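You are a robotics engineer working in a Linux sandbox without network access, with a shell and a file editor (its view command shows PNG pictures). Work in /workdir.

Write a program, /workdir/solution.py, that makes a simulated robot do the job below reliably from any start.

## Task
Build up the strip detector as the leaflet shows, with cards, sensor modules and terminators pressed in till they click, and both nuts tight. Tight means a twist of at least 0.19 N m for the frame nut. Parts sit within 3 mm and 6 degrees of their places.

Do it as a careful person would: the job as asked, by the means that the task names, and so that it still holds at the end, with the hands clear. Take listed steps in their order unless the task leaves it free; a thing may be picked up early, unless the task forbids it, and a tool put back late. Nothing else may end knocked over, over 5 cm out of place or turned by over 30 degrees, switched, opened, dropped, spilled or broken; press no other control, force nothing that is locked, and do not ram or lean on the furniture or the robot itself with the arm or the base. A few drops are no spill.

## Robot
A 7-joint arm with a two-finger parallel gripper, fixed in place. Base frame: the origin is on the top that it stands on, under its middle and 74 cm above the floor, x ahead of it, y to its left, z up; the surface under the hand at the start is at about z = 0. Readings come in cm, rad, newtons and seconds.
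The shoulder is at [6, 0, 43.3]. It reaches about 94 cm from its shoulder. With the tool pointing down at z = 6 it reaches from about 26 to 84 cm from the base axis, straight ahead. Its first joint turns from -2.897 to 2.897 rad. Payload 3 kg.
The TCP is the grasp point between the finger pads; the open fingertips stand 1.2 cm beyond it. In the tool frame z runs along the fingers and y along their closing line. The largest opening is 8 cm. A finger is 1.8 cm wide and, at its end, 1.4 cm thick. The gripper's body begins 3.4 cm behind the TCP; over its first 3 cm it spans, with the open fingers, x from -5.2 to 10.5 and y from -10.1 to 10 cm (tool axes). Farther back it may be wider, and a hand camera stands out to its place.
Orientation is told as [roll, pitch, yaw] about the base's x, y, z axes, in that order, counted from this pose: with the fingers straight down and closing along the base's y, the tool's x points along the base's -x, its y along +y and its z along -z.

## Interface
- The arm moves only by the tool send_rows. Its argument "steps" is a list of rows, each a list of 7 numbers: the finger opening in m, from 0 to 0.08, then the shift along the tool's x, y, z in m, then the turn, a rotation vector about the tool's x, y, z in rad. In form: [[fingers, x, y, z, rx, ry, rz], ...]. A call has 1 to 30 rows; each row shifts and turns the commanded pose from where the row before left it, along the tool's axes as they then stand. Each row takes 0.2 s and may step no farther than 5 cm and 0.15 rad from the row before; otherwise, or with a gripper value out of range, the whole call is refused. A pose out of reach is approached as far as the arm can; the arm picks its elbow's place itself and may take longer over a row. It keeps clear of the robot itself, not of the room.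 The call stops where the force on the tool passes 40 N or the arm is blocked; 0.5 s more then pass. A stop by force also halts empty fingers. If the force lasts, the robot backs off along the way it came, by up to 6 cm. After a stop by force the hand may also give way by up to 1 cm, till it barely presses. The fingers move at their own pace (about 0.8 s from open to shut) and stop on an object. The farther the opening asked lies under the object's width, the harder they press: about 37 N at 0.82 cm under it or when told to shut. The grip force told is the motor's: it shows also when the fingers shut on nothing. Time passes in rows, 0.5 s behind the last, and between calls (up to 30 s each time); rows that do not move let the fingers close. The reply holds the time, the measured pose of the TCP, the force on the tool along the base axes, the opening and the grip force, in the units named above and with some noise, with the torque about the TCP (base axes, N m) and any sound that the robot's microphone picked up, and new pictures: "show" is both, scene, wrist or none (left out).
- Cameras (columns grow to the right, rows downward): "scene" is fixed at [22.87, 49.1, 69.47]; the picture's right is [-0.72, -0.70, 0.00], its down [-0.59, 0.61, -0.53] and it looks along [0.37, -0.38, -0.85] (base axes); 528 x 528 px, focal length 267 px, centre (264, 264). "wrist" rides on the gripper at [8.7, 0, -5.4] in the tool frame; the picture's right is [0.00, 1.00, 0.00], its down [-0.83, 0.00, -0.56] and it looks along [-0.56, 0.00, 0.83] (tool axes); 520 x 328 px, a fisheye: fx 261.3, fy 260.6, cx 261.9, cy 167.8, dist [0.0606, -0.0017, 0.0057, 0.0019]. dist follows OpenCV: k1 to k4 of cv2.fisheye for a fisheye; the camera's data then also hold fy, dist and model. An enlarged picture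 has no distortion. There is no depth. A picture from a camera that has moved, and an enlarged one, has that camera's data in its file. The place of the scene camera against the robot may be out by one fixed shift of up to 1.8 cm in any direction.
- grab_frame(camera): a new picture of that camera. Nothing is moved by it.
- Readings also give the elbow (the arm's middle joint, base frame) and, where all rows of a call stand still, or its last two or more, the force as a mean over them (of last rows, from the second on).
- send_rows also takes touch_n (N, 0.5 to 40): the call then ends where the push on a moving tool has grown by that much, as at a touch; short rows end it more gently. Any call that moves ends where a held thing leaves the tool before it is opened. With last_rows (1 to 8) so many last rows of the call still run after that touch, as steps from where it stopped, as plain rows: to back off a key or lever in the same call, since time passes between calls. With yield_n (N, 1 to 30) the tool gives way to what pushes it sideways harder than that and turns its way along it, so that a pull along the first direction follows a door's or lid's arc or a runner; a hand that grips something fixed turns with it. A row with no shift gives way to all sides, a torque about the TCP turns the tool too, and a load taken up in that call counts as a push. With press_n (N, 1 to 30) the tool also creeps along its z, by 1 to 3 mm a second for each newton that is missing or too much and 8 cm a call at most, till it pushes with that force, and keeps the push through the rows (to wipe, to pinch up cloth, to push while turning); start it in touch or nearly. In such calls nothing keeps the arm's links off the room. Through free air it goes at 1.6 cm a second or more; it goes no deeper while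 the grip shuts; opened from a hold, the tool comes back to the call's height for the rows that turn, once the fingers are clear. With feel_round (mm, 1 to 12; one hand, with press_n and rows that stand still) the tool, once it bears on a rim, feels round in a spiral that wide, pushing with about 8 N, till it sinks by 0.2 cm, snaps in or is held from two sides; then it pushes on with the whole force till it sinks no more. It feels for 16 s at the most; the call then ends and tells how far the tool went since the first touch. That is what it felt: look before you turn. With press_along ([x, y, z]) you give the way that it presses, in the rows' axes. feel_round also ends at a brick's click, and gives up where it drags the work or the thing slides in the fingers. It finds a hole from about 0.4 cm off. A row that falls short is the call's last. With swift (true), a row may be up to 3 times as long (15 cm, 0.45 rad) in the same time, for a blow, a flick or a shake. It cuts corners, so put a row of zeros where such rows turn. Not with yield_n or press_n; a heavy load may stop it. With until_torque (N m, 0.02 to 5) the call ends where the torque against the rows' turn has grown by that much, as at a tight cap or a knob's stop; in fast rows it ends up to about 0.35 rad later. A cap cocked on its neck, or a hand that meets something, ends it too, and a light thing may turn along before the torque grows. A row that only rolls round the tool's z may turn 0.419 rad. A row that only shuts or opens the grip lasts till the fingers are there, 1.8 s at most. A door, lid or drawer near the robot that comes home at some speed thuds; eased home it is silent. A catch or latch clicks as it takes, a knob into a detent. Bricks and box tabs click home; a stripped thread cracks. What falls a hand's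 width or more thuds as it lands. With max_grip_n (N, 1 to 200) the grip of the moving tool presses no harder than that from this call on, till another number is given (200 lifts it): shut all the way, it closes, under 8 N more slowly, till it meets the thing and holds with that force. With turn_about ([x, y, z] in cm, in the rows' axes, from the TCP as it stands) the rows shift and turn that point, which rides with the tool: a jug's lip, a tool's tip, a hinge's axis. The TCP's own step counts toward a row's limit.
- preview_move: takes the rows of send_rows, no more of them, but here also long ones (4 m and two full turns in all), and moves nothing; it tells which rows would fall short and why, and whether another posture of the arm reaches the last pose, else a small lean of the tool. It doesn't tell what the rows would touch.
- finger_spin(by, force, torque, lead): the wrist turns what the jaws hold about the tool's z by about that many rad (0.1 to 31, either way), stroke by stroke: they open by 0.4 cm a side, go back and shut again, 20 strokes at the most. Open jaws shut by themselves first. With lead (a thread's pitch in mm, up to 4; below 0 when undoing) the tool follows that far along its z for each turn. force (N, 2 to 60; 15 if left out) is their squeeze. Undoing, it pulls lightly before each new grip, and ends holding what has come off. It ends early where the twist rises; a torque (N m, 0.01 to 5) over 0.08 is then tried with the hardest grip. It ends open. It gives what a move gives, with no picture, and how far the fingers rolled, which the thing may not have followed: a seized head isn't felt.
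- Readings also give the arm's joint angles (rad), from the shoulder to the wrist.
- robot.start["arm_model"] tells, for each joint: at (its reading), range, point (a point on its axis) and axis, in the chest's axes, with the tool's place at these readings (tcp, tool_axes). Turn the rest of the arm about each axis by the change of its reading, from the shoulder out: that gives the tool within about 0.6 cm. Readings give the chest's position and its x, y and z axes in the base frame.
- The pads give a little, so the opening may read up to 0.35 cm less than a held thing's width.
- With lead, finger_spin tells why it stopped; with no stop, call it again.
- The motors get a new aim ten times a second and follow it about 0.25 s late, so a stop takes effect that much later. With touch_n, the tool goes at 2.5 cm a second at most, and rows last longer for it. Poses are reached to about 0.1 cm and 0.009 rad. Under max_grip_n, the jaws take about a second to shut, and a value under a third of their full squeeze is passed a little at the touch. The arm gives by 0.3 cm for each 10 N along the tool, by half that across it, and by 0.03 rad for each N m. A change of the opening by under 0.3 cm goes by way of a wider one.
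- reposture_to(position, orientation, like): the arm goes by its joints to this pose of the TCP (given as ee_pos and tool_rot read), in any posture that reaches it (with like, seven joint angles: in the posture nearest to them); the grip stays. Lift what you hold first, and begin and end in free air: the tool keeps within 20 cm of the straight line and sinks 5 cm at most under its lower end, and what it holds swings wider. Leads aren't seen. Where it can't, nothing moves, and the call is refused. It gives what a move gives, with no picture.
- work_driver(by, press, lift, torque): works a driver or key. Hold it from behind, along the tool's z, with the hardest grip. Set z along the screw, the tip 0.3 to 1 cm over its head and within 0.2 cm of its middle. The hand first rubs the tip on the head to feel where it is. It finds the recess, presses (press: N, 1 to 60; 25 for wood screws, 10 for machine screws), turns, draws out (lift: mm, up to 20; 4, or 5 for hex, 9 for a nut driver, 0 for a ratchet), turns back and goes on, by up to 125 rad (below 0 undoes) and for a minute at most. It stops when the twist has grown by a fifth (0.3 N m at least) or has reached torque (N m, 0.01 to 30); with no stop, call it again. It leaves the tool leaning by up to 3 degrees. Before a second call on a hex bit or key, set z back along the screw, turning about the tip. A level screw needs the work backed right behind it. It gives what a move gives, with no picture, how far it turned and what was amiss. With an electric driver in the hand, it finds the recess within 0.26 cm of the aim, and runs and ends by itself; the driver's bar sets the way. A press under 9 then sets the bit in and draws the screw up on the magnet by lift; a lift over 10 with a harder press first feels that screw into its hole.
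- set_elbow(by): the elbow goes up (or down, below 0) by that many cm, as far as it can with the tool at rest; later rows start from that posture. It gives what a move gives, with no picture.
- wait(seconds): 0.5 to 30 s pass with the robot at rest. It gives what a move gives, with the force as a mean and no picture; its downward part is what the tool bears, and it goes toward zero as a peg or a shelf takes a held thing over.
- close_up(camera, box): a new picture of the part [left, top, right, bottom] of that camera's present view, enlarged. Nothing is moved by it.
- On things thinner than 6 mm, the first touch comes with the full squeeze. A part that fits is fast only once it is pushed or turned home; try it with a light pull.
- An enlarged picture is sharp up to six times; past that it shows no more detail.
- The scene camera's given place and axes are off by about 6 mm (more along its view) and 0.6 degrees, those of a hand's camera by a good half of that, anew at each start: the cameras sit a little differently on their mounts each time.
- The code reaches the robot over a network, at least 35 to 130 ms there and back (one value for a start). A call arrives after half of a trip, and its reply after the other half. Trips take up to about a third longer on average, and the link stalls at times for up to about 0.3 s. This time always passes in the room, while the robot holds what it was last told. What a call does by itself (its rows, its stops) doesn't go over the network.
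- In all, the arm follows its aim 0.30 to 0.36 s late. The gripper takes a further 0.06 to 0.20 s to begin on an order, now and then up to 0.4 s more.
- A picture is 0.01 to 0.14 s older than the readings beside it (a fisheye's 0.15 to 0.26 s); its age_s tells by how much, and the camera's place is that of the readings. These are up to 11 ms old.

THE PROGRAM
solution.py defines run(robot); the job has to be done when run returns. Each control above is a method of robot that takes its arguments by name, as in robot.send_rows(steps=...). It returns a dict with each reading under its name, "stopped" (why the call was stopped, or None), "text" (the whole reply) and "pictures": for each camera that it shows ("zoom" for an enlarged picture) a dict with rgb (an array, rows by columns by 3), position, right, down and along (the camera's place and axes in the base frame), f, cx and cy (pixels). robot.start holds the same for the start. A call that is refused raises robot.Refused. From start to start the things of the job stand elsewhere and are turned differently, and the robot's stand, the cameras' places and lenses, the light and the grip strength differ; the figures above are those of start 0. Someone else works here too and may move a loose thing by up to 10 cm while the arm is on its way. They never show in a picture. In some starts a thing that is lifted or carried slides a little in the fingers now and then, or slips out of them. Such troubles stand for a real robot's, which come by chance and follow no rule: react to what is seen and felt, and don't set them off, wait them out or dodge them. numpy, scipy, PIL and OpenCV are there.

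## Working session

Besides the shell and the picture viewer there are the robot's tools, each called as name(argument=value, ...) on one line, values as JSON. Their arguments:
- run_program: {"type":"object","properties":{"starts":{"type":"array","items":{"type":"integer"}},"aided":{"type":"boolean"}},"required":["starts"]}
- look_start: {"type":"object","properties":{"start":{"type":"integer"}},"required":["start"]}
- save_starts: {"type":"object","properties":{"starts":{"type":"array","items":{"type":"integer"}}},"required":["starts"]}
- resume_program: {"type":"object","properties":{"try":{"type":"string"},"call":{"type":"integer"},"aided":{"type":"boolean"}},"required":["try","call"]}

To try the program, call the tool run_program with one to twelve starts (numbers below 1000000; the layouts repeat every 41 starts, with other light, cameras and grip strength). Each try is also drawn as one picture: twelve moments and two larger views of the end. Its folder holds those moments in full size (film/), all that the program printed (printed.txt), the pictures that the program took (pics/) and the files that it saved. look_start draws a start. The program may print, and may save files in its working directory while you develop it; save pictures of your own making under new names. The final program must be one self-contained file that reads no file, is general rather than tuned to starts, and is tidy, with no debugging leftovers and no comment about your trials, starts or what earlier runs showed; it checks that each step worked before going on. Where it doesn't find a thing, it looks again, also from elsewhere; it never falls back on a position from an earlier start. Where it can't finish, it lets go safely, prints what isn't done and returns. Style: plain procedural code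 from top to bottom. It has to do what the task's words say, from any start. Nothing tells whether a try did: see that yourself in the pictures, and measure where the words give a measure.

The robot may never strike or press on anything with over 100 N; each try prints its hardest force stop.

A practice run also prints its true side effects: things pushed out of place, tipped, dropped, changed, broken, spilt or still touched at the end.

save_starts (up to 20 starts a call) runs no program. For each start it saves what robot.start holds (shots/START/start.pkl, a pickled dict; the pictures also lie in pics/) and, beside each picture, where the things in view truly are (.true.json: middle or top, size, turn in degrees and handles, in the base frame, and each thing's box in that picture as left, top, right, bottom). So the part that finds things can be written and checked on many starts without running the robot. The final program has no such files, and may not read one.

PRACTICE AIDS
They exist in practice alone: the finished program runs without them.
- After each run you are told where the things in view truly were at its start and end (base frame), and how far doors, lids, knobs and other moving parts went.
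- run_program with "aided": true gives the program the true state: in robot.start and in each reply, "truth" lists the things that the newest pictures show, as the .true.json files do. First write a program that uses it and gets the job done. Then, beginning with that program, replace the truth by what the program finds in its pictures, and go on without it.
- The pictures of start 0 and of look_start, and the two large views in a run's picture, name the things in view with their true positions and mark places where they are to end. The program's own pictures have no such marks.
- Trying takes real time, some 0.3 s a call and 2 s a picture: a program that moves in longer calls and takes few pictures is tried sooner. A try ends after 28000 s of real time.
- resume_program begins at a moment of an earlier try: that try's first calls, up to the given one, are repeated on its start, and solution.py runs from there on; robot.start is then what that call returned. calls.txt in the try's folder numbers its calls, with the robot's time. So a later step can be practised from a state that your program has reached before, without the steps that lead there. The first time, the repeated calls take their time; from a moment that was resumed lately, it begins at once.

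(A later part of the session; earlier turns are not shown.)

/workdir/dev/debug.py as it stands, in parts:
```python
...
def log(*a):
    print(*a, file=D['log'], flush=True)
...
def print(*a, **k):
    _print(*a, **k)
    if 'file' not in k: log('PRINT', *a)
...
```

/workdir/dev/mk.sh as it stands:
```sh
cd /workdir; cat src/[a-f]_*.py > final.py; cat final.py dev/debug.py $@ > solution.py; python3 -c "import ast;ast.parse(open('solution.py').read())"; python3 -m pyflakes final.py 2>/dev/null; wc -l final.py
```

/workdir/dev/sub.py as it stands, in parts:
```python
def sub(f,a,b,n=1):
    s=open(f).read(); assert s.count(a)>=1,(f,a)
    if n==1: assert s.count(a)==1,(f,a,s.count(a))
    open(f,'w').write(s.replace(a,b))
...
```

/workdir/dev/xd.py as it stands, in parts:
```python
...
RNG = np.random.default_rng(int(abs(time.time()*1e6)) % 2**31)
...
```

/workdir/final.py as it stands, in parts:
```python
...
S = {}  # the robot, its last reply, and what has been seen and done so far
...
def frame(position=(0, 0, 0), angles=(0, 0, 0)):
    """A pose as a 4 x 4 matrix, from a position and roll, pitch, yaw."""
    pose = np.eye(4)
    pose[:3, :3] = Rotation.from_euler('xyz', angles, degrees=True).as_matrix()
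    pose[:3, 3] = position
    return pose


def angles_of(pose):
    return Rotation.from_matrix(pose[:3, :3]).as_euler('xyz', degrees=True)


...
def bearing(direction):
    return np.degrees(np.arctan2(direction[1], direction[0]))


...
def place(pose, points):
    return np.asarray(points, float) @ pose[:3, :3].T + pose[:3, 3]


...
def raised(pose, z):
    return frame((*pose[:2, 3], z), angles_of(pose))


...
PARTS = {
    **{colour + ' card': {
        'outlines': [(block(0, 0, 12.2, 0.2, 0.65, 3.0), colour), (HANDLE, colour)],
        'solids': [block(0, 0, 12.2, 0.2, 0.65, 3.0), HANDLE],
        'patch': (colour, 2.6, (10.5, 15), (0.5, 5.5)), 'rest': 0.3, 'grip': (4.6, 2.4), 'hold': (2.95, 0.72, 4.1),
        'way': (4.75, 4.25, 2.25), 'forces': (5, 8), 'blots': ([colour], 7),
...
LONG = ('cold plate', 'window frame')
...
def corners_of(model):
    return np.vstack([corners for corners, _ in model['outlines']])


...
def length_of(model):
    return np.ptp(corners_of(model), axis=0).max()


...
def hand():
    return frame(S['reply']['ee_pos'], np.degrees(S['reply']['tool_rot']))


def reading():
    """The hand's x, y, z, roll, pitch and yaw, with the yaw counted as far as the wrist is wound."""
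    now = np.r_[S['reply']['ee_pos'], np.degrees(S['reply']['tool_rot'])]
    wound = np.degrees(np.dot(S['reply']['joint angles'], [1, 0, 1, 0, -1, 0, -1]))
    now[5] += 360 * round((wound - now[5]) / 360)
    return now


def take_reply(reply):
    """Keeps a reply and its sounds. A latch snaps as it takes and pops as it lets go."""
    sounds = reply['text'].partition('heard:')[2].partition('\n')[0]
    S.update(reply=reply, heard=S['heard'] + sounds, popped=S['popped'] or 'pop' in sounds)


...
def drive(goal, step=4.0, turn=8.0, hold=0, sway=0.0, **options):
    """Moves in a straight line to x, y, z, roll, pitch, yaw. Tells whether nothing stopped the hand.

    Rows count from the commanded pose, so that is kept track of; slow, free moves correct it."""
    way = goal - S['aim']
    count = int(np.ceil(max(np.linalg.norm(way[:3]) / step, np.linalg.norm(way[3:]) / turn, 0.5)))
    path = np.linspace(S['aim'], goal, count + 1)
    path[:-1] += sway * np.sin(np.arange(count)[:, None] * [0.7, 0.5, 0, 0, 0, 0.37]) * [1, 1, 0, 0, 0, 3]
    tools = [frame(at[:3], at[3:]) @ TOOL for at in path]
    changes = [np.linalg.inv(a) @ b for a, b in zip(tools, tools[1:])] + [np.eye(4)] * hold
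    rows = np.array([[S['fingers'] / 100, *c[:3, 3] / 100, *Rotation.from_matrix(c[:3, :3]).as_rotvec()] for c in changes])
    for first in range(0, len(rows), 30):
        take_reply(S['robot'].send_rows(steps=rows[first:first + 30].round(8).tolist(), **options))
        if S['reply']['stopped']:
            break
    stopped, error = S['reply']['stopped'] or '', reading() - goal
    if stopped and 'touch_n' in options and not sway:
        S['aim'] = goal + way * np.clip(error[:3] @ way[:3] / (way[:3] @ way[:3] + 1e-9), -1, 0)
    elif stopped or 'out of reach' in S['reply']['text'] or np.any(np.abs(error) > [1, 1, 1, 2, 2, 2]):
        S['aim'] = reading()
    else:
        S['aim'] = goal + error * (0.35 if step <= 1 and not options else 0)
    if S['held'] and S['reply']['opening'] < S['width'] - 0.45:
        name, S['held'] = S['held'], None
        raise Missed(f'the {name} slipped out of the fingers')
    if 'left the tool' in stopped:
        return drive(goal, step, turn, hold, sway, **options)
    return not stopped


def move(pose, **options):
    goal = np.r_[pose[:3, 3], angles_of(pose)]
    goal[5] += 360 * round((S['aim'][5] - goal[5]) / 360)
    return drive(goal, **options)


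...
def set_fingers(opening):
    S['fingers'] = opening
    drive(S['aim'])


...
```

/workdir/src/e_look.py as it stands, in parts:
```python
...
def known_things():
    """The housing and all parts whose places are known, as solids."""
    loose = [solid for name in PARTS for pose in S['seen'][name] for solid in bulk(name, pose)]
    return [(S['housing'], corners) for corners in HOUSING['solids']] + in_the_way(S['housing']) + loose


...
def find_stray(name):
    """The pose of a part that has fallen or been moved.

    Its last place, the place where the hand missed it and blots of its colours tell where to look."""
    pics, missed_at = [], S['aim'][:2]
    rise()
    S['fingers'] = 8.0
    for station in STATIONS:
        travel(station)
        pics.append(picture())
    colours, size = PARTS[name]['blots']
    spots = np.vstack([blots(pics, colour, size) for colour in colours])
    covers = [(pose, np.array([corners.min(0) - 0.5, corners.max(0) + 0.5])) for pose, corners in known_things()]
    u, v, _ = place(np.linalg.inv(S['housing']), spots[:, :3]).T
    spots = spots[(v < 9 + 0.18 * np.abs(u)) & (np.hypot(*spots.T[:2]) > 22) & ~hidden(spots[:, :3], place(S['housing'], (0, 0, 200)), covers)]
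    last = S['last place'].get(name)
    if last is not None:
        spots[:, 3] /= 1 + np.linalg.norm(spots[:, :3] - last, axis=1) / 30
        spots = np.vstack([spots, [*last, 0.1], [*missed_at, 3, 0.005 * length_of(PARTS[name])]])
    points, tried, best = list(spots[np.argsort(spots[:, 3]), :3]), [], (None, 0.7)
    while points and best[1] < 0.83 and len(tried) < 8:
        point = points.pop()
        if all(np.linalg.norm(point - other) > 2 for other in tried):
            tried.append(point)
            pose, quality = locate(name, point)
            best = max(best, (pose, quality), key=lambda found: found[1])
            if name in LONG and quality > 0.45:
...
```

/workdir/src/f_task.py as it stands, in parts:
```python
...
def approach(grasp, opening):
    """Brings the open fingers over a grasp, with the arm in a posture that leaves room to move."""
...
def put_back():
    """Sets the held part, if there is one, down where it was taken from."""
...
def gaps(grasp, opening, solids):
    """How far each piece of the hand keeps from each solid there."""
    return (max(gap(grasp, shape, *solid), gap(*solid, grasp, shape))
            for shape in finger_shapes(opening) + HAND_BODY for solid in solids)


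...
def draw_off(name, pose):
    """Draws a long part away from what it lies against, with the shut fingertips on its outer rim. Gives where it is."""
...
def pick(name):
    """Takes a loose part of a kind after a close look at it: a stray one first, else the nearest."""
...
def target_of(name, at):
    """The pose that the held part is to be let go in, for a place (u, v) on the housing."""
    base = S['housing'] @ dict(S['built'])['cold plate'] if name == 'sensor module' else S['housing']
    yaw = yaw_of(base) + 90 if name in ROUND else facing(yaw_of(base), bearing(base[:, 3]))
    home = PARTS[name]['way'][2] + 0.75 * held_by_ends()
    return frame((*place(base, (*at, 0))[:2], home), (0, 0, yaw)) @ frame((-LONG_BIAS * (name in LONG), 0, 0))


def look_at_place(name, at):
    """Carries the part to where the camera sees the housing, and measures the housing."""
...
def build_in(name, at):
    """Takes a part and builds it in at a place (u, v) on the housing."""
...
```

```bash
cd /workdir; cat src/f_task.py
```

```text
# ---------------------------------------------------------------- taking a part

def grasp_of(name, pose):
    """A part's pose, turned the way that the hand will face, and the hand's pose on it.

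    The fingers lean to reach very near and very far parts, and for the low places beside the housing's wall."""
    outward, reach = bearing(pose[:, 3]), np.hypot(*pose[:2, 3])
    if name in ROUND:
        yaw = outward + np.interp(reach, [35, 45, 60, 70], [45, 90, 90, 0])
        lean = 0 if name == 'nut' else -15
    else:
        yaw = facing(yaw_of(pose), outward)
        lean = 22 if reach < 30 else np.interp(reach, [80, 87], [0, -15])
    sine = np.sin(np.radians(lean))
    pose = frame(pose[:3, 3], (0, 0, yaw))
    return pose, pose @ frame((0.8 * sine, 0, PARTS[name]['grip'][0] + 0.75 * abs(sine)), (0, lean, 0))


def pinch(name, grasp, short, least, most):
    """Comes down on a part, or stops a little short at a touch, and shuts the fingers on a width between two limits."""
    S['missed'].append(grasp)
    move(frame((0, 0, 2)) @ grasp, step=0.7)
    if not move(grasp, step=0.5, touch_n=8):
        move(grasp, step=0.2, touch_n=8)
    if hand()[2, 3] > grasp[2, 3] + short:
        raise Missed(f'the fingers met something on the way to the {name}')
    opening = S['fingers']
    set_fingers(0)
    if not least < S['reply']['opening'] < most:
        set_fingers(opening)
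        raise Missed(f'the fingers did not get hold of the {name}')


def close_on(name, pose, grasp, width, short=0.35, slack=0.35):
    """Grips a part across a width, and notes how it sits in the fingers."""
    pinch(name, grasp, short, width - slack, width + slack)
    S['missed'].pop()
    local, held_at = np.linalg.inv(hand()) @ pose, np.array([0, 0, PARTS[name]['hold'][2]])
    turn = -90 if name not in ROUND and abs(local[1, 0]) > 0.7 else 0
    grip = frame(place(local, held_at) * [1, 0, 1], (0, tilt_of(local), 0)) @ frame(-held_at, (0, 0, turn))
    S.update({'held': name, 'grip': grip, 'first grip': grip, 'width': width, 'gripped at': hand()})


def approach(grasp, opening):
    """Brings the open fingers over a grasp, with the arm in a posture that leaves room to move."""
    rise()
    S['fingers'] = opening
    swivel, _, twist, bend = S['reply']['joint angles'][2:6]
    if abs(swivel) > 0.5 or abs(twist) > 0.8 or bend < 0:
        straighten_arm()
    travel(frame((0, 0, 4)) @ grasp)


def let_go(opening):
    S['held'] = None
    set_fingers(opening)


def put_back():
    """Sets the held part, if there is one, down where it was taken from."""
    if S['held']:
        with suppress(Missed):
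            travel(frame((0, 0, 3)) @ S['gripped at'])
            move(frame((0, 0, -0.3)) @ S['gripped at'], step=0.2, touch_n=8)
            let_go(S['width'] + 1.3)


def gaps(grasp, opening, solids):
    """How far each piece of the hand keeps from each solid there."""
    return (max(gap(grasp, shape, *solid), gap(*solid, grasp, shape))
            for shape in finger_shapes(opening) + HAND_BODY for solid in solids)


def is_free(grasp, opening, solids):
    return all(room > -0.1 for room in gaps(grasp, opening, solids))


def times_missed(grasp):
    """How often a grasp at about this place, closing about this way, has been tried in vain."""
    return sum(np.linalg.norm((grasp - other)[:3, 3]) < 1 and abs(grasp[:3, 1] @ other[:3, 1]) > 0.9 for other in S['missed'])


def stands_ready(name, pose):
    """Whether a part stands upright in its holder, on a board or on the table, with room for the usual grasp."""
    on_its_foot = pose[2, 2] > 0.99 and min(abs(pose[2, 3] - foot) for foot in (PARTS[name]['rest'], BOARD, 0)) < 0.3
    grasp = grasp_of(name, pose)[1]
    return on_its_foot and is_free(grasp, PARTS[name]['grip'][1], known_things()) and not times_missed(grasp)


def grasp_on_stray(name, pose):
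    """The free grasp, if any, that does most to set a part upright: the hand's pose, the part's width, the opening.

    Only over the free table before the housing is there room for the hand to lean far."""
    *widths, height = PARTS[name]['hold']
    point, floor = place(pose, (0, 0, height)), min(BOARD, lowest(PARTS[name], pose))
    easy, roomy, ways = easy_attitude(point), np.linalg.norm(point - S['free table'][:3, 3]) < 7, []
    for turn, lean, rolled, back in itertools.product(range(0, 360, 10 if name in ROUND else 90),
                                                      (0, 10, -10, 20, -20, 35, 52), (0, 1), (0.6, 0.9)):
        line = (pose @ frame(angles=(0, 0, turn)))[:3, 1]
        slope, yaw, width = np.degrees(np.arcsin(line[2])), bearing(line) % 360 - 90, widths[turn % 180 == 0]
        askew = abs(yaw - yaw_of(S['free table']) + 90) * (lean > 20)
        if abs(slope) < (8 if name in ROUND else 40) and -80 < yaw < 170 and width < 7 and askew < 40 and (roomy or lean <= 20):
            grasp = frame(point, (slope * rolled, 0, yaw)) @ frame(angles=(0, lean, 0)) @ frame((0, 0, back))
            too_low = max(0, floor - 0.15 - place(grasp, np.vstack(finger_shapes(width + 1)))[:, 2].min())
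            grasp[2, 3] += too_low
            tilt = abs(tilt_of(np.linalg.inv(grasp) @ pose))
            quarters = round(tilt / 90)
            cost = (270 * quarters + np.interp(abs(tilt - 90 * quarters), [12, 38, 45], [0, 39, 120]) + 2.5 * abs(slope) * (1 - rolled)
                    + np.degrees(np.arccos(min(1, grasp[:3, 2] @ easy[:3, 2]))) + 0.1 * abs(yaw - yaw_of(easy) - 45)
                    + askew + 60 * (back + too_low) + 40 * (width != widths[1]))
            ways += [] if too_low > 0.75 or times_missed(grasp) else [(cost, grasp, width)]
    solids = [*known_things(), *bulk(name, pose), (np.eye(4), block(50, 20, 300, 300, -9, floor - 0.2))]
    for room in (1.2, 0.6):
        for _, grasp, width in sorted(ways, key=lambda way: way[0]):
            if is_free(grasp, width + room, solids):
                return grasp, width, width + room
    return None


def grasp_anywhere(name, pose):
    """The grasp across any bit of a hemmed-in part that leaves the hand most room, and the opening for it."""
    points = place(pose, np.vstack([np.linspace(corners[:, None], corners, 13).reshape(-1, 3) for corners in shapes_of(PARTS[name])]))
    square, ways = cv2.minAreaRect(points[:, :2].astype(np.float32))[2], []
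    solids = [solid for solid in known_things() if gap(*solid, np.eye(4), points) < 12]
    for quarter, askew, lean, share in itertools.product(range(4), (0, -15, 15), (0, -20, 20), (0.1, 0.3, 0.5, 0.7, 0.9)):
        level = frame(angles=(0, 0, square + 90 * quarter + askew))
        local = points @ level[:3, :3]
        along = local[:, 0].min() + share * np.ptp(local[:, 0])
        between = local[np.abs(local[:, 0] - along) < 1]
        tips = max(local[:, 2].min(), between[:, 2].min() - 0.3, between[:, 2].max() - 2) + abs(lean) / 60
        across = between[between[:, 2] > tips - 0.8, 1]
        opening = np.ptp(across) + 0.7
        grasp = level @ frame((along, across.min() + np.ptp(across) / 2, tips), (0, lean, 0)) @ frame((0, 0, 1.2))
        if opening < 8 and -80 < yaw_of(level) < 170:
            cost = (abs(share - 0.5) + (abs(askew) + abs(lean)) / 60 + opening / 10 + times_missed(grasp)
                    - 3 * min([0.3, *gaps(grasp, opening, solids)]))
            ways.append((cost, grasp, opening))
    return min(ways, key=lambda way: way[0])[1:]


def set_down(name, attitude):
    """Lowers the gripped part onto the free table with the hand at an attitude, and lets go. Gives where it is."""
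    pose = S['free table'] @ frame(angles=attitude)
    height = -lowest(PARTS[name], pose @ S['grip'])
    travel(raised(pose, height + 2.5))
    move(raised(pose, height - 1), step=0.15, touch_n=3)
    S['last place'][name] = place(hand() @ S['grip'], middle_of(PARTS[name]))
    let_go(min(8, S['reply']['opening'] + 1.5))
    lift_to(S['aim'][2] + 3, step=1.0)
    return S['last place'][name]


def set_down_turned(name):
    """Sets the held part down as near to upright as the hand can lean.

    A long part that hangs on edge is leant so that it tips over with its top up. Another part
    that stays on its side is laid with its top away from the housing, if the lean allows."""
    if name in LONG:
        along, _, up = S['grip'][:3, :3].T
        roll, lean = np.degrees([np.arcsin(up[1]), np.arctan(along[2] / along[0])])
        return set_down(name, (np.clip(roll, -25, 25), np.clip(lean, -25, 35), 0))
    tilt = tilt_of(S['grip'])
    aim = 90 * round(tilt / 90) or np.copysign(90, tilt) * ('card' in name and held_by_ends())
    lean = np.clip(aim - tilt, -35, 45)
    return set_down(name, (0, lean, -90 if (lean if abs(lean) > 15 else aim) > 0 else 90))


def carry_clear(name, pose):
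    """Lifts a hemmed-in part out, however it comes to hang in the fingers, and lays it on the free table."""
    grasp, opening = grasp_anywhere(name, pose)
    approach(grasp, opening)
    pinch(name, grasp, 1.5, 0.12, opening)
    S['grip'] = np.linalg.inv(hand()) @ pose
    lift_to(S['aim'][2] + 3, step=0.5)
    return set_down_turned(name) if name in LONG else set_down(name, (0, S['aim'][4], 0))


def draw_off(name, pose):
    """Draws a long part away from what it lies against, with the shut fingertips on its outer rim. Gives where it is."""
    outward = pose[:2, 2] + 0.005 * (S['free table'] - pose)[:2, 3]
    side = np.sign(outward @ pose[:2, 1])
    rim = place(pose, (0, 3 * side, corners_of(PARTS[name])[:, 2].max()))
    press = frame(rim + [0, 0, 1.2], (0, 0, bearing(-side * pose[:2, 1])))
    approach(press, 0)
    move(frame((0, 0, -0.5)) @ press, step=0.3, touch_n=4)
    move(hand() @ frame((-6, 0, 0)), step=0.3, press_n=6)
    S['aim'] = reading()
    return place(raised(press, 1), (-3, 0, 0))


def retrieve(name):
    """Finds a stray part and turns it over till it stands ready; gives its pose then.

    A card does not stand by itself: it stays in the hand once that can bring it upright."""
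    pose = find_stray(name)
    for _ in range(8):
        S['last place'][name] = place(pose, middle_of(PARTS[name]))
        if stands_ready(name, pose):
            return pose
        way = grasp_on_stray(name, pose)
        if way:
            grasp, width, opening = way
            approach(grasp, opening)
            close_on(name, pose, grasp, width, short=1.3, slack=0.6)
            lift_to(S['aim'][2] + 3, step=0.5)
            tilt = tilt_of(S['grip'])
            if 'card' in name and (25 < tilt < 47 if held_by_ends() else abs(tilt) < 15):
                return pose
            point = set_down_turned(name)
        elif name in LONG and pose[2, 2] > 0.8 and lowest(PARTS[name], pose) < BOARD / 2:
            point = draw_off(name, pose)
        else:
            point = carry_clear(name, pose)
        pose, quality = locate(name, point)
        if quality < 0.75:
            break
    raise Missed(f'the {name} did not come to stand upright')


def pick(name):
    """Takes a loose part of a kind after a close look at it: a stray one first, else the nearest."""
    stray = len(S['seen'][name]) < S['needed'][name]
    S['seen'][name].sort(key=lambda pose: np.hypot(*pose[:2, 3]))
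    pose = retrieve(name) if stray else S['seen'][name].pop(0)
    S['last place'][name] = place(pose, middle_of(PARTS[name]))
    if not S['held']:
        pose, grasp = grasp_of(name, pose)
        approach(grasp, PARTS[name]['grip'][1])
        close_on(name, *grasp_of(name, measure_loose(name, pose, 0.6 if stray else 0.78)), PARTS[name]['hold'][1])
        lift_to(S['aim'][2] + 2, step=0.5)


# ---------------------------------------------------------------- putting it in

def target_of(name, at):
    """The pose that the held part is to be let go in, for a place (u, v) on the housing."""
    base = S['housing'] @ dict(S['built'])['cold plate'] if name == 'sensor module' else S['housing']
    yaw = yaw_of(base) + 90 if name in ROUND else facing(yaw_of(base), bearing(base[:, 3]))
    home = PARTS[name]['way'][2] + 0.75 * held_by_ends()
    return frame((*place(base, (*at, 0))[:2], home), (0, 0, yaw)) @ frame((-LONG_BIAS * (name in LONG), 0, 0))


def look_at_place(name, at):
    """Carries the part to where the camera sees the housing, and measures the housing."""
    for quality in (0.68, 0.55, 0.45):
        over = frame(S['housing'][:3, 1] * (-15 if name in LONG else 0)) @ target_of(name, at) @ np.linalg.inv(S['grip'])
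        travel(frame((*over[:2, 3], 15), angles_of(over).clip([-5, -15, -180], 180)))
        if measure_housing(quality):
            return
        if name in LONG:
            put_back()
        find_housing()
        if not S['held']:
            pick(name)
    raise Failed('the housing could not be measured')


def lower(target, foot, **options):
    """Brings the held part's foot over a target to a height, without turning it. Gives the height it got to."""
    goal = np.r_[target[:2, 3], foot] - hand()[:3, :3] @ S['grip'][:3, 3]
    drive(np.r_[goal, S['aim'][3:]], **options)
    return (hand() @ S['grip'])[2, 3]


def push_in(name, target):
    """Pushes the held part down in its place. Tells whether it got home."""
    home, push = target[2, 3], PARTS[name]['forces'][1]
    if name in LATCHING:
        for force in (push, push + 10):
            if not clicked():
                lower(target, home - 1.5, step=0.2, touch_n=force)
        if not clicked():
            measure_held()
        return clicked() or (hand() @ S['grip'])[2, 3] < home + 0.12
    beyond = 0 if 'card' in name else 0.8
    return abs(lower(target, home - beyond, step=0.1 if name in LONG else 0.2, touch_n=push) - home) < 0.3


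def insert(name, at):
    """Feels the held part into its place and pushes it down. Where it is blocked, tries a little aside."""
    entry, inside, _ = PARTS[name]['way']
    for attempt, aside in enumerate([(0, 0), (0, 0), (1, 0), (-1, 0), (0, 0), (0, 1), (0, -1), (0, 0), (2, 0), (-2, 0)]):
        if not any(aside) and attempt != 1:
            look_at_place(name, at)
        target = target_of(name, at) @ frame((0.07 * aside[1], 0.12 * aside[0], 0) if held_by_ends() else (0.07 * aside[0], 0.07 * aside[1], 0))
        hover = raised(target, entry + 1) @ np.linalg.inv(S['grip'])
        if S['aim'][2] > 14.5:
            travel(hover)
        else:
            move(hover, step=1.0, hold=2)
        measure_held()
        move(raised(target, entry + 0.5) @ np.linalg.inv(S['grip']), step=0.3)
        lower(target, entry + 0.3, step=0.1)
        force = PARTS[name]['forces'][0] + attempt / 2
        if name in LONG:
            foot = lower(target, inside - 0.15, step=0.025, sway=0.13 + attempt / 100, touch_n=force)
        else:
            foot = lower(target, inside - 0.03 * force - 0.05, step=0.1, touch_n=force)
        if (foot < inside + (0.6 if name in LONG else 0.05) or clicked()) and push_in(name, target):
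            return target
        lift_to(S['aim'][2] + entry + 0.8 - (hand() @ S['grip'])[2, 3], step=0.5)
    raise Missed(f'the {name} would not go into its place')


def press_home(name, seat):
    """Presses with the shut fingertips on a built-in part's top till it clicks or yields no more."""
    if 'card' in name:
        seat = frame((0, 0.88 * seat[1, 3], 0.9), (0, 0, 90))
    top = seat[2, 3] + corners_of(PARTS[name])[:, 2].max()
    press = raised(S['housing'] @ seat, top + 1.2)
    lift_to(max(S['aim'][2], top + 6.5))
    S['fingers'], S['heard'] = 0, ''
    move(raised(press, S['aim'][2]))
    move(frame((0, 0, 1.8)) @ press, step=1.0)
    for force in (8, 16, 24):
        move(frame((0, 0, -1)) @ press, step=0.2, touch_n=force)
        if clicked():
            break
    down = abs(hand()[2, 3] - press[2, 3]) < 0.25
    lift_to(top + 6.5)
    if not down:
        raise Failed(f'the {name} could not be pressed home')


def turn_nut(twist):
    """Turns the nut on with the hardest grip, low down on it. Tells whether the twist rose that high."""
    height, opening = PARTS['nut']['grip']
    grasp = np.r_[S['aim'][:2], NUT_DOWN + height - 0.4, 0, 0, yaw_of(S['housing']) + 90]
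    S['fingers'] = opening
    drive(grasp, hold=2)
    set_fingers(0)
    if abs(S['reply']['opening'] - S['width']) > 0.35:
        set_fingers(opening)
        raise Missed('the nut came off its stud')
    met = not drive(grasp - [0, 0, 0, 0, 0, 60], turn=3, until_torque=twist)
    set_fingers(opening)
    drive(grasp + [0, 0, 0.3, 0, 0, 0])
    return met


def tighten():
    """Spins the held nut down its stud till it seats, then turns it as tight as the fingers can. Gives its pose."""
    S['held'] = None
    for _ in range(6):
        take_reply(S['robot'].finger_spin(by=31, lead=1, torque=TWISTS[0]))
        S['aim'] = reading()
        if turn_nut(SEATED) and any(turn_nut(twist) for twist in TWISTS):
            return hand()
    raise Failed('a nut did not get tight')


def is_in_place(name, pose):
    """Looks from above whether a part sits in its place."""
    solids = in_the_way(S['housing']) + [(S['housing'], corners) for corners in HOUSING['solids']]
    for height in (4, 2):
        lift_to(S['aim'][2] + height, step=1.0, hold=2)
        seen, quality = fit(picture(place(pose, corners_of(PARTS[name]))), PARTS[name], pose, [0.3, 0.3, 0, 0, 0, 0], solids,
                            [0.3, 0.3, 0.1, 0, 0, 0 if name in ROUND else 2])
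        if quality > 0.45 and np.linalg.norm((seen - pose)[:3, 3]) < 0.4:
            return True
    return False


def build_in(name, at):
    """Takes a part and builds it in at a place (u, v) on the housing."""
    pick(name)
    S['heard'] = ''
    pose = insert(name, at)
    S['last place'][name] = place(pose, middle_of(PARTS[name]))
    if name == 'nut':
        pose = tighten()
    else:
        let_go(S['width'] + 0.9 if 'card' in name else PARTS[name]['grip'][1])
    pose = raised(pose, 0.8 if 'card' in name else {'nut': NUT_DOWN, 'cold plate': 5.4}.get(name, pose[2, 3]))
    if 'card' not in name and not is_in_place(name, pose):
        raise (Failed if name == 'nut' or name in LATCHING else Missed)(f'the {name} is not in its place')
    S['built'].append((name, np.linalg.inv(S['housing']) @ pose))
    if S['popped'] or 'card' in name or name in LATCHING and not clicked():
        doubtful, S['popped'] = S['built'] if S['popped'] else S['built'][-1:], False
        for other, seat in doubtful:
            if other in LATCHING or 'card' in other and 'card' in name:
                press_home(other, seat)
    S['needed'][name] -= 1


def build_with_retries(name, at):
    S['missed'].clear()
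    for attempts_left in range(7, -1, -1):
        try:
            return build_in(name, at)
        except Missed as trouble:
            if not attempts_left:
                raise
            print(f'Trying again: {trouble}.')
            put_back()


# ---------------------------------------------------------------- the job

def get_ready():
    """Finds the things, and how the camera sits. Gives the slot of each card's colour."""
    lift_to(HIGH)
    fingers = view_of_fingers()
    set_fingers(8.0)
    survey({'housing': 1, **S['needed']})
    if S['seen']['housing']:
        S['housing'] = S['seen']['housing'][0]
    else:
        find_housing()
    views = views_of_housing()
    S['housing'] = calibrate([fingers, *views], S['housing'])
    S['free table'] = S['housing'] @ frame((0, -18, 0))
    return slots_by_colour(views)


def places_in_order(slots):
    """The leaflet's steps: each part with its place (u, v) on the housing."""
    pockets = sorted(POCKETS, key=lambda at: -np.hypot(*place(S['housing'], (*at, 0))[:2]))
    return [*[(colour + ' card', (0, v)) for colour, v in slots.items()], ('cold plate', (0, 0)),
            *[('sensor module', at) for at in pockets], ('window frame', (0, 0)), *[('nut', at) for at in STUDS],
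            ('drying capsule', WELL), *[('terminator', at) for at in PLUGS]]


def run(robot):
    S.update(robot=robot, reply=robot.start, lens=robot.start['pictures']['wrist'], mount=np.zeros(6), fingers=8.0,
             held=None, heard='', popped=False, seen={}, built=[], missed=[],
             needed={**dict.fromkeys(PARTS, 1), 'sensor module': len(POCKETS), 'nut': len(STUDS), 'terminator': len(PLUGS)})
    S['last place'] = {}
    S['eye'] = np.linalg.inv(hand()) @ camera_of(S['lens'])
    S['aim'] = reading()
    try:
        for name, at in places_in_order(get_ready()):
            build_with_retries(name, at)
        print('The strip detector is built up.')
    except (Failed, robot.Refused) as trouble:
        print(f'Stopped: {trouble}.')
        print('Not built in:', ', '.join(f'{number} {name}' for name, number in S['needed'].items() if number))
    with suppress(Failed, robot.Refused):
        put_back()
        rise()
        straighten_arm()
```

```bash
cd /workdir; cat dev/debug.py; echo ------; cat dev/xd.py; echo ------; cat dev/x5.py; echo -----; cat dev/x4.py; echo ----; cat dev/x3.py; echo ----; cat dev/z0.py; echo ----; cat dev/z1.py; echo ---; cat dev/ls.sh; cat dev/sub.py
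```

```text
# ================================================================ development logging
import pickle, time, sys
np.set_printoptions(precision=2, suppress=True, linewidth=200)
D = {'n': 0, 'fits': [], 'log': open('log.txt', 'w'), 'truth': []}
def log(*a):
    print(*a, file=D['log'], flush=True)
def _six(p): return np.r_[p[:3, 3], angles_of(p)]
_STD = ('t','ee_pos','tool_rot','ft_force','moment','opening','grasp_force','joint angles','elbow','chest position','chest axes',"joints allow a turn about the tool's z of",'stops so far','mean force')
class _Robot:
    def __init__(self, r): self.r = r; self.start = r.start; self.Refused = r.Refused
    def __getattr__(self, name):
        def call(**kw):
            rep = getattr(self.r, name)(**kw); D['n'] += 1
            for p in rep.get('pictures', {}).values(): p['n'] = D['n']
            if rep.get('truth'): D['truth'] = rep['truth']
            if name not in ('send_rows', 'close_up', 'grab_frame'):
                log(D['n'], name, kw, '|', ' | '.join(l for l in rep['text'].split('\n') if not l.startswith(('chest', 'elbow'))))
            return rep
        return call
_drive = drive
def drive(goal, step=4.0, turn=8.0, hold=0, sway=0.0, **o):
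    who = sys._getframe(1)
    while who.f_code.co_name in ('move', 'lift_to', 'travel', 'lower', 'set_fingers', 'drive', 'rise'): last = who.f_code.co_name; who = who.f_back
    try:
        return _drive(goal, step, turn, hold, sway, **o)
    finally:
        r = S['reply']; e = reading() - goal
        extra = [l[:160] for l in r['text'].split('\n') if l.split(':')[0] not in _STD and not l.startswith('stopped')]
        st = (r['stopped'] or '')
        st = 'TOUCH' if 'force on the tool changed by as much' in st else st[:200]
        foot = ' foot=%.2f' % (hand() @ S['grip'])[2, 3] if S['held'] else ''
        log(f"{D['n']} {who.f_code.co_name} t={r['t']} to={goal.round(1)} s={step} {o or ''} e={(e[:3]*10).round(1)} er={e[3:].round(1)} F={r['ft_force']} M={r['moment']} q={np.round(r['joint angles'],1)} op={r['opening']}{foot} {st} {extra or ''}")
_fit = fit
def fit(pic, model, pose, reach, solids=(), spread=None):
    out, q = _fit(pic, model, pose, reach, solids, spread)
    name = 'housing' if 'patch at' in model else next((k for k, m in PARTS.items() if m is model), 'fingers')
    who = sys._getframe(1).f_code.co_name
    log(f"   FIT#{len(D['fits'])} pic{pic['n']} {who} {name} q={q:.2f} at={_six(out)} d={_six(np.linalg.inv(pose) @ out)}")
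    D['fits'].append(dict(pic={k: v for k, v in pic.items() if k != 'rgb'}, who=who, name=name, seed=pose, reach=reach, solids=list(solids), spread=spread, out=out, q=q, mount=S['mount'].copy(), opening=S['reply']['opening']))
    for t in D['truth']:
        if name.split()[-1] in t['name'] and who not in ('confirm_housing', 'confirm_part', 'views_of_housing') and np.hypot(*(np.array(t['centre'][:2]) - out[:2, 3])) < 3:
            log('      truth', t['name'], t['centre'], t['yaw'], t['tilt'], t['foot_top_z'])
    return out, q
_picture = picture
def picture(points=None, margin=1.0):
    pic = _picture(points, margin)
    if points is None: D['fits'].append(dict(pic={k: v for k, v in pic.items() if k != 'rgb'}, who='overview', name='', mount=S['mount'].copy(), built=list(S['built']), truth=D['truth'], seen={k: list(v) for k, v in S['seen'].items()}, housing=S.get('housing'), last=dict(S['last place'])))
    return pic
_find_any = find_any_way_up
def find_any_way_up(pics, model, point, reach, solids):
    t0 = time.process_time(); out, q = _find_any(pics, model, point, reach, solids)
    name = next(k for k, m in PARTS.items() if m is model); mid = place(out, (0, 0, corners_of(model)[:, 2].max() / 2))
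    log(f"   ANY#{len(D['fits'])} {name} near {point} q={q:.2f} mid={mid} tilt={np.degrees(np.arccos(out[2,2])):.0f} at={_six(out)} cpu={time.process_time()-t0:.0f}")
    for pic in pics:
        D['fits'].append(dict(pic={k: v for k, v in pic.items() if k != 'rgb'}, who='any', name=name, point=point, reach=reach, solids=list(solids), out=out, q=q, mount=S['mount'].copy(), opening=S['reply']['opening']))
    for t in D['truth']:
        if name.split()[-1] in t['name'] and (name.split()[0] in t['name'] or 'card' not in name) and np.linalg.norm(np.array(t['centre']) - point) < 8:
            log('      truth', t['name'], t['centre'], t['yaw'], t['tilt'], t['foot_top_z'])
    return out, q
_gos = grasp_on_stray
def grasp_on_stray(name, pose):
    out = _gos(name, pose)
    if out: log('   GRASP', _six(out[0]), out[1:], 'phi %.0f' % tilt_of(np.linalg.inv(out[0]) @ pose))
    return out
_ga = grasp_anywhere
def grasp_anywhere(name, pose):
    out = _ga(name, pose); log('   GRASP rough', _six(out[0]), '%.1f' % out[1], 'gap %.2f' % min(gaps(*out, known_things()))); return out
_calibrate = calibrate
def calibrate(views, housing):
    out = _calibrate(views, housing); log('MOUNT', S['mount'], _six(out)); return out
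_build_in = build_in
def build_in(name, at):
    log('=====', name, at, 't', S['reply']['t']); _build_in(name, at); log('   built', name, 'heard', S['heard'])
_print = print
def print(*a, **k):
    _print(*a, **k)
    if 'file' not in k: log('PRINT', *a)
_run = run
def run(robot):
    try:
        _run(_Robot(robot))
    finally:
        pickle.dump(D['fits'], open('fits.pkl', 'wb')); print('end t', S['reply']['t'], 'calls', D['n'])
------

import os, json
RNG = np.random.default_rng(int(abs(time.time()*1e6)) % 2**31)
def rows_to(goal, step=4.0, turn=8.0):
    way = goal - S['aim']
    count = int(np.ceil(max(np.linalg.norm(way[:3]) / step, np.linalg.norm(way[3:]) / turn, 0.5)))
    path = np.linspace(S['aim'], goal, count + 1)
    tools = [frame(at[:3], at[3:]) @ TOOL for at in path]
    changes = [np.linalg.inv(a) @ b for a, b in zip(tools, tools[1:])]
    return np.array([[S['fingers'] / 100, *c[:3, 3] / 100, *Rotation.from_matrix(c[:3, :3]).as_rotvec()] for c in changes])
def truth_of(name):
    return [t for t in D['truth'] if name.split()[-1] in t['name'] and (name.split()[0] in t['name'] or 'card' not in name)]
def drop(name, at):
    pick(name); origin = S['gripped at'][:3, 3].copy()
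    w = (S['width'] + 1.5) / 100
    if RNG.random() < 0.4:
        lift_to(RNG.uniform(8, clear_height(S['aim']))); how = 'rise'
        S['held'] = None; set_fingers(w * 100)
    else:
        rise()
        base = S['housing']
        yaw = yaw_of(base) + 90 if name in ROUND else yaw_of(base)
        tgt = frame((*place(base, (*at, 0))[:2], 0), (0, 0, yaw))
        aside = S['housing'][:3, 1] * (-15 if name in LONG else 0)
        pose = frame(aside) @ raised(tgt @ np.linalg.inv(S['grip']), 15)
        goal = np.r_[pose[:3, 3], angles_of(pose)]; goal[5] = (goal[5] + 90) % 360 - 90
        rows = rows_to(goal); k = int(RNG.integers(0, max(1, len(rows) - 3))); how = f'travel {k}/{len(rows)}'
        rows[k:, 0] = w; S['held'] = None; S['fingers'] = w * 100
        take_reply(S['robot'].send_rows(steps=rows[:k + 3].round(8).tolist())); S['aim'] = reading()
    take_reply(S['robot'].wait(seconds=1.5))
    log('DROP', name, how, 'from', origin, 'hand', reading())
    return name, how, origin, reading()
------

def attempt(f, *a):
    try: f(*a); return True
    except Failed as e:
        log('GAVE UP', a, e); print('GAVE UP', a[0], e); put_back(); return False
def drop_long(name):
    pick(name); look_at_place(name, (0, 0))
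    pose = raised(target_of(name, (0, 0)) @ np.linalg.inv(S['grip']), 15)
    goal = np.r_[pose[:3, 3], angles_of(pose)]; goal[5] = (goal[5] + 90) % 360 - 90
    rows = rows_to(goal); rows = np.r_[rows, rows[:3] * [1, 0, 0, 0, 0, 0, 0]]
    k = int(RNG.choice([0, 1, 2, 3, 4, 4])); w = 0.075
    rows[k:, 0] = w; S['held'] = None; S['fingers'] = w * 100
    take_reply(S['robot'].send_rows(steps=rows.round(8).tolist())); S['aim'] = reading()
    take_reply(S['robot'].wait(seconds=1.5))
    log('DROP', name, k, len(rows)); print('DROPPED', name, k)
def places_in_order(slots):
    for name in LONG:
        if not (attempt(drop_long, name) and attempt(build_with_retries, name, (0, 0))): break
    return []
_bwr = build_with_retries
def build_with_retries(name, at):
    S['missed'].clear()
    for left in (2, 1, 0):
        try: return build_in(name, at)
        except Missed as e:
            if not left: raise
            print('Trying again:', e); put_back()
-----

_bwr = build_with_retries
def build_with_retries(name, at):
    mode = 1
    if not S['built'] and 'mode' not in D: D['mode'] = mode; print('MODE', mode); D['drops'] = 0
    if mode and D['drops'] < 3 and RNG.random() < (0.3 if 'card' in name else 0.1 if name in LONG else 0.2):
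        D['drops'] += 1
        try: drop(name, at)
        except Missed as e: log('PRINT during drop', e); put_back()
        print('DROPPED', name)
        attempt(_bwr, name, at)
    else:
        _bwr(name, at)
def attempt(f, *a):
    try: f(*a); return True
    except Failed as e:
        log('GAVE UP', a, e); print('GAVE UP', a[0], e); put_back(); return False
----

def attempt(f, *a):
    try: f(*a); return True
    except Failed as e:
        log('GAVE UP', a, e); print('GAVE UP', a[0], e); put_back(); return False
def fetch(name):
    for k in range(3):
        try: pick(name); return log('FETCHED', name, 't', S['reply']['t'])
        except Missed as e: log('PRINT again', e); put_back()
    raise Failed('not fetched')
def drop_held(name, at):
    global pick
    keep, pick = pick, lambda name: None
    try: drop(name, at)
    finally: pick = keep
def places_in_order(slots):
    mode = int(sum(S['lens']['position']) * 1000 + S['lens']['f'] * 1000) % 3
    log('MODE', mode); print('MODE', mode)
    if mode == 0:
        for colour, v in slots.items():
            if not (attempt(drop, colour + ' card', (0, v)) and attempt(build_with_retries, colour + ' card', (0, v))): break
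    if mode == 1:
        name = 'sensor module'
        for k in range(3):
            if not (attempt(drop, name, POCKETS[5]) and attempt(fetch, name)): break
            travel(frame((*place(S['housing'], (-8 + 8 * k, 9, 0))[:2], 2.2), (0, 0, 45))); let_go(5.2); S['needed'][name] -= 1
            S['built'].append(('sensor module', np.linalg.inv(S['housing']) @ raised(hand(), 0)))
    if mode == 2:
        for name, at in (('drying capsule', WELL), ('terminator', PLUGS[0]), ('terminator', PLUGS[1])):
            if not (attempt(drop, name, at) and attempt(build_with_retries, name, at)): break
        attempt(drop, 'nut', STUDS[0]) and attempt(fetch, 'nut')
    return []
----
import pickle,cv2,numpy as np,glob,json,sys,time
exec(open('/workdir/final.py').read()); np.set_printoptions(precision=2,suppress=True,linewidth=200)
def six(F): return np.r_[F[:3,3],angles_of(F)]
def load(run):
    fits=pickle.load(open(f'/workdir/runs/{run}/fits.pkl','rb'))
    files=sorted([f for f in glob.glob(f'/workdir/runs/{run}/pics/*.png') if '/000_' not in f],key=lambda f:int(f.split('/')[-1].split('_')[0]))
    ns=sorted({f['pic']['n'] for f in fits}); assert len(ns)==len(files),(len(ns),len(files))
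    m=dict(zip(ns,files))
    for f in fits: f['file']=m[f['pic']['n']]
    return fits
def getpic(f):
    S['mount']=f['mount']; return {**f['pic'],'rgb':cv2.imread(f['file'])[...,::-1].copy()}
def draw(pic,model,pose,solids=()):
    im=pic['rgb'][...,::-1].copy()
    for x,y in contour(pic,model,pose,solids)[1]: cv2.circle(im,(int(x),int(y)),1,(0,0,255),-1)
    return im
def show(ims,cols,size=480):
    ims=[cv2.resize(i,(size,size)) for i in ims]; ims+=[ims[0]*0]*(-len(ims)%cols)
    cv2.imwrite('/workdir/pics/m.png',np.vstack([np.hstack(ims[k:k+cols]) for k in range(0,len(ims),cols)]))
----
exec(open('/workdir/dev/z0.py').read())
run=sys.argv[1]; fits=load(run); A=[f for f in fits if f['who']=='any']; seen=[]
for k in range(0,len(A),3):
    f=A[k]
    if any(np.linalg.norm(f['point']-p)<1.5 for p in seen): continue
    seen.append(f['point']); t=time.time(); pics=[getpic(g) for g in A[k:k+3]]
    pose,q=find_any_way_up(pics,PARTS[f['name']],f['point'],f['reach'],f['solids'])
    print(k,f['point'],'old %.2f'%f['q'],six(f['out']),'new %.2f'%q,six(pose),'shown',[len(contour(p,PARTS[f['name']],pose,f['solids'])[0]) for p in pics],'%.0fs'%(time.time()-t),flush=True)
---
grep -n -E "PRINT|DROP |GRASP|ANY|pinch.*s=4.0|draw_off|force on the tool (pass|reach)|stopped" runs/$1/log.txt | grep -v reposture | sed -E 's/ er=\[[^]]*\]//; s/ M=.* op=/ op=/; s/ cpu=.*//; s/mid=\[[^]]*\] //; s/ +/ /g' | cut -c1-165 | tail -n +2
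def sub(f,a,b,n=1):
    s=open(f).read(); assert s.count(a)>=1,(f,a)
    if n==1: assert s.count(a)==1,(f,a,s.count(a))
    open(f,'w').write(s.replace(a,b))
A,B,C,D,E,F=[f'/workdir/src/{x}.py' for x in ('a_head','b_models','c_vision','d_motion','e_look','f_task')]
```

```bash
cd /workdir; sh dev/ls.sh 025_start179 | head -60; grep -n "truth" runs/025_start179/log.txt | head -40 | cut -c1-150; cat runs/025_start179/printed.txt | head -30
```

```text
60:DROP cold plate 4 7
61:PRINT DROPPED cold plate 4
72: ANY#40 cold plate near [43. 20.6 4.7] q=0.00 tilt=48 at=[ 51.24 27.45 5.25 45. -18. 162. ]
76: ANY#43 cold plate near [41. 22.2 4.7] q=0.35 tilt=65 at=[ 37.5 21.57 5.46 -63.32 17.54 47.07]
80: ANY#46 cold plate near [33.09 1.86 2.7 ] q=0.00 tilt=80 at=[ 30.58 -4.72 -0.12 -80.25 -10.14 131.17]
84: ANY#49 cold plate near [45.49 25.03 3. ] q=0.35 tilt=65 at=[ 39. 23.19 5.39 -65.25 5.93 39.85]
88: ANY#52 cold plate near [29. -3.4 1.2] q=0.00 tilt=92 at=[ 27.51 -0.59 2.78 -92.27 13.69 123.56]
92: ANY#55 cold plate near [27. -1. 1.2] q=0.00 tilt=87 at=[ 27.34 -0.55 0.1 -86.98 -8.7 131.93]
96: ANY#58 cold plate near [47.8 3.4 0.5] q=0.26 tilt=79 at=[41.79 -3.16 7.03 79.44 5.21 40.04]
100: ANY#61 cold plate near [49.8 27.8 4.7] q=0.55 tilt=65 at=[ 42.06 26.52 5. -64.58 7.96 45.28]
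107:PRINT Trying again: the cold plate was not found
118: ANY#76 cold plate near [43. 20.6 4.7] q=0.00 tilt=48 at=[ 51.24 26.83 5.87 45. -18. 162. ]
122: ANY#79 cold plate near [41. 22.2 4. ] q=0.30 tilt=63 at=[ 37.07 20.76 4.29 -61.74 13.31 47.65]
126: ANY#82 cold plate near [33.09 1.86 2.7 ] q=0.00 tilt=82 at=[ 27.06 -0.66 0.66 -81.66 7.65 132.01]
130: ANY#85 cold plate near [66. 14. 3.] q=0.00 tilt=62 at=[ 64.78 17.65 9.95 60. 18. 132. ]
134: ANY#88 cold plate near [27.8 -1.4 1.9] q=0.00 tilt=87 at=[ 27.34 -0.55 0.11 -87.35 -9.86 132.44]
138: ANY#91 cold plate near [29. -3.4 1.2] q=0.28 tilt=65 at=[ 25.8 -2.53 2.74 64.77 2.33 141.89]
142: ANY#94 cold plate near [48.2 3. 0.5] q=0.29 tilt=81 at=[41.7 -3.47 7.02 81.21 4.79 40.5 ]
146: ANY#97 cold plate near [47.8 29.8 4.7] q=0.49 tilt=63 at=[ 40.58 27.61 11.54 -60.3 22.48 33.51]
153:PRINT Trying again: the cold plate was not found
164: ANY#112 cold plate near [43. 20.6 4.7] q=0.00 tilt=48 at=[ 51.24 26.83 5.87 45. -18. 162. ]
168: ANY#115 cold plate near [41. 22.2 4. ] q=0.32 tilt=65 at=[ 36.86 20.97 5.28 -63.72 14.48 46.64]
175: ANY#118 cold plate near [33.09 1.86 2.7 ] q=0.00 tilt=81 at=[ 27.15 -0.75 0.66 -80.85 -1.29 130.5 ]
179: ANY#121 cold plate near [66. 14. 3.] q=0.00 tilt=62 at=[ 59.08 22.1 9.33 60. -18. 144. ]
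183: ANY#124 cold plate near [28.6 -3. 1.2] q=0.36 tilt=93 at=[ 27.44 -0.81 3.26 -93.41 2.91 127.64]
187: ANY#127 cold plate near [27. -1. 1.2] q=0.00 tilt=87 at=[ 27.39 -0.57 0.18 -87.29 -9.49 132.3 ]
191: ANY#130 cold plate near [47.8 29.8 4.7] q=0.59 tilt=62 at=[ 40.17 24.61 4.64 -61.94 -1.4 47.45]
195: ANY#133 cold plate near [39.64 25.08 5.01] q=0.41 tilt=47 at=[ 30.91 32.98 6.64 44.21 16.97 153.02]
203:PRINT GAVE UP cold plate the cold plate was not found
204:PRINT The strip detector is built up.
207:PRINT end t 906.9 calls 272
46:      truth cold plate [33.1, 2.0, 2.3] 40.0 0 [1.9, 2.7]
48:      truth cold plate [33.1, 2.0, 2.3] 40.0 0 [1.9, 2.7]
50:      truth cold plate [33.1, 2.0, 2.3] 40.0 0 [1.9, 2.7]
58:      truth detector housing [46.6, 23.8, 4.5] 47.0 0 [0.0, 8.9]
DROPPED cold plate 4
Trying again: the cold plate was not found
Trying again: the cold plate was not found
GAVE UP cold plate the cold plate was not found
The strip detector is built up.
end t 906.9 calls 272
```

```bash
cd /workdir; cp -r src src_v6a; cat > /tmp/e1.py <<'EOF'
exec(open('dev/sub.py').read())
sub(D, """        name, S['held'] = S['held'], None
""", """        name, S['held'], S['slip'] = S['held'], None, S['aim'][:2]
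""")
sub(E, """    Its last place, the place where the hand missed it and blots of its colours tell where to look.\"\"\"
    pics, missed_at = [], S['aim'][:2]
""", """    Its last place, the place of the last slip and blots of its colours tell where to look.\"\"\"
    pics = []
""")
sub(E, "[*missed_at, 3, 0.005 * length_of(PARTS[name])]", "[*S['slip'], 3, 0.005 * length_of(PARTS[name])]")
sub(F, """    S['free table'] = S['housing'] @ frame((0, -18, 0))
""", """    S['free table'] = S['housing'] @ frame((0, -18, 0))
    S['slip'] = S['free table'][:2, 3]
""")
sub(F, """    return pose, pose @ frame((0.8 * sine, 0, PARTS[name]['grip'][0] + 0.75 * abs(sine)), (0, lean, 0))
""", """    height = max(PARTS[name]['grip'][0], 1.35 - pose[2, 3])
    return pose, pose @ frame((0.8 * sine, 0, height + 0.75 * abs(sine)), (0, lean, 0))
""")
s=open(F).read()
a=s.index('def draw_off'); b=s.index('def retrieve')
s=s[:a]+'''def draw_off(name, pose):
    """Draws a long part away from what it lies against. Gives where it is then.

    The shut fingertips go behind its raised rim or, where it lies flat, press on its outer one."""
    outward = pose[:2, 2] + 0.005 * (S['free table'] - pose)[:2, 3]
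    side = np.sign(outward @ pose[:2, 1])
    inward = (0, 0, bearing(-side * pose[:2, 1]))
    if pose[2, 2] > 0.98:
        press = frame(place(pose, (0, 3 * side, corners_of(PARTS[name])[:, 2].max())) + [0, 0, 1.2], inward)
    else:
        behind = [raised(frame(place(pose, (u, -2.9 * side, 0)), inward) @ frame((1.2, 0, 0)), 3.6) for u in np.arange(-6, 6.1, 0.5)]
        press = max(behind, key=lambda spot: min(0.3, *gaps(spot, 0, known_things())) - 0.02 * np.hypot(*(spot - pose)[:2, 3]))
    approach(press, 0)
    move(frame((0, 0, -0.5)) @ press, step=0.3, touch_n=4)
    move(hand() @ frame((-6, 0, 0)), step=0.3, press_n=6)
    S['aim'] = reading()
    return place(raised(frame(pose[:3, 3], inward), 1), (-5, 0, 0))


'''+s[b:]
s=s.replace("elif name in LONG and pose[2, 2] > 0.8 and lowest","elif name in LONG and pose[2, 2] > 0.7 and lowest")
open(F,'w').write(s)
EOF
python3 /tmp/e1.py; sh dev/mk.sh
cat > dev/x5.py <<'EOF'

def attempt(f, *a):
    try: f(*a); return True
    except Failed as e:
        log('GAVE UP', a, e); print('GAVE UP', a[0], e); put_back(); return False
def drop_long(name):
    pick(name); look_at_place(name, (0, 0))
    pose = raised(target_of(name, (0, 0)) @ np.linalg.inv(S['grip']), 15)
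    goal = np.r_[pose[:3, 3], angles_of(pose)]; goal[5] = (goal[5] + 90) % 360 - 90
    f = RNG.uniform(0.33, 0.62)
    drive(S['aim'] + f * (goal - S['aim'])); S['held'] = None; set_fingers(7.5); S['slip'] = S['aim'][:2]
    take_reply(S['robot'].wait(seconds=1.5))
    log('DROP', name, f); print('DROPPED', name, f)
def places_in_order(slots):
    for name in LONG:
        if not (attempt(drop_long, name) and attempt(build_with_retries, name, (0, 0))): break
    return []
_bwr = build_with_retries
def build_with_retries(name, at):
    S['missed'].clear()
    for left in (2, 1, 0):
        try: return build_in(name, at)
        except Missed as e:
            if not left: raise
            print('Trying again:', e); put_back()
EOF
sh dev/mk.sh dev/xd.py dev/x5.py
```

```text
1308 final.py
1308 final.py
```

```bash
cd /workdir; cat > /tmp/e2.py <<'EOF'
exec(open('dev/sub.py').read())
s=open(F).read()
a=s.index('def draw_off'); b=s.index('def retrieve')
s=s[:a]+'''def draw_off(name, pose):
    """Draws a long part away from what it lies against. Gives where it is then.

    The shut fingertips go behind its raised rim or, where it lies flat, press on its outer one."""
    outward = pose[:2, 2] + 0.005 * (S['free table'] - pose)[:2, 3]
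    side = np.sign(outward @ pose[:2, 1])
    inward = (0, 0, bearing(-side * pose[:2, 1]))
    if pose[2, 2] > 0.98:
        start = frame(place(pose, (0, 3 * side, corners_of(PARTS[name])[:, 2].max())) + [0, 0, 0.7], inward)
        manner = {'press_n': 6}
    else:
        behind = [raised(frame(place(pose, (u, -2.9 * side, 0)), inward) @ frame((1.2, 0, 0)), 3.6) for u in np.arange(-6, 6.1, 0.5)]
        start = max(behind, key=lambda spot: min(0.3, *gaps(spot, 0, known_things())) - 0.02 * np.hypot(*(spot - pose)[:2, 3]))
        manner = {'touch_n': 10}
    approach(start, 0)
    move(start, step=0.3, touch_n=4)
    move(hand() @ frame((-6, 0, 0)), step=0.3, **manner)
    S['aim'] = reading()
    return place(raised(frame(pose[:3, 3], inward), 1), (-4.5, 0, 0))


'''+s[b:]
open(F,'w').write(s)
EOF
python3 /tmp/e2.py; sh dev/mk.sh dev/xd.py dev/x5.py
```

```text
1310 final.py
```

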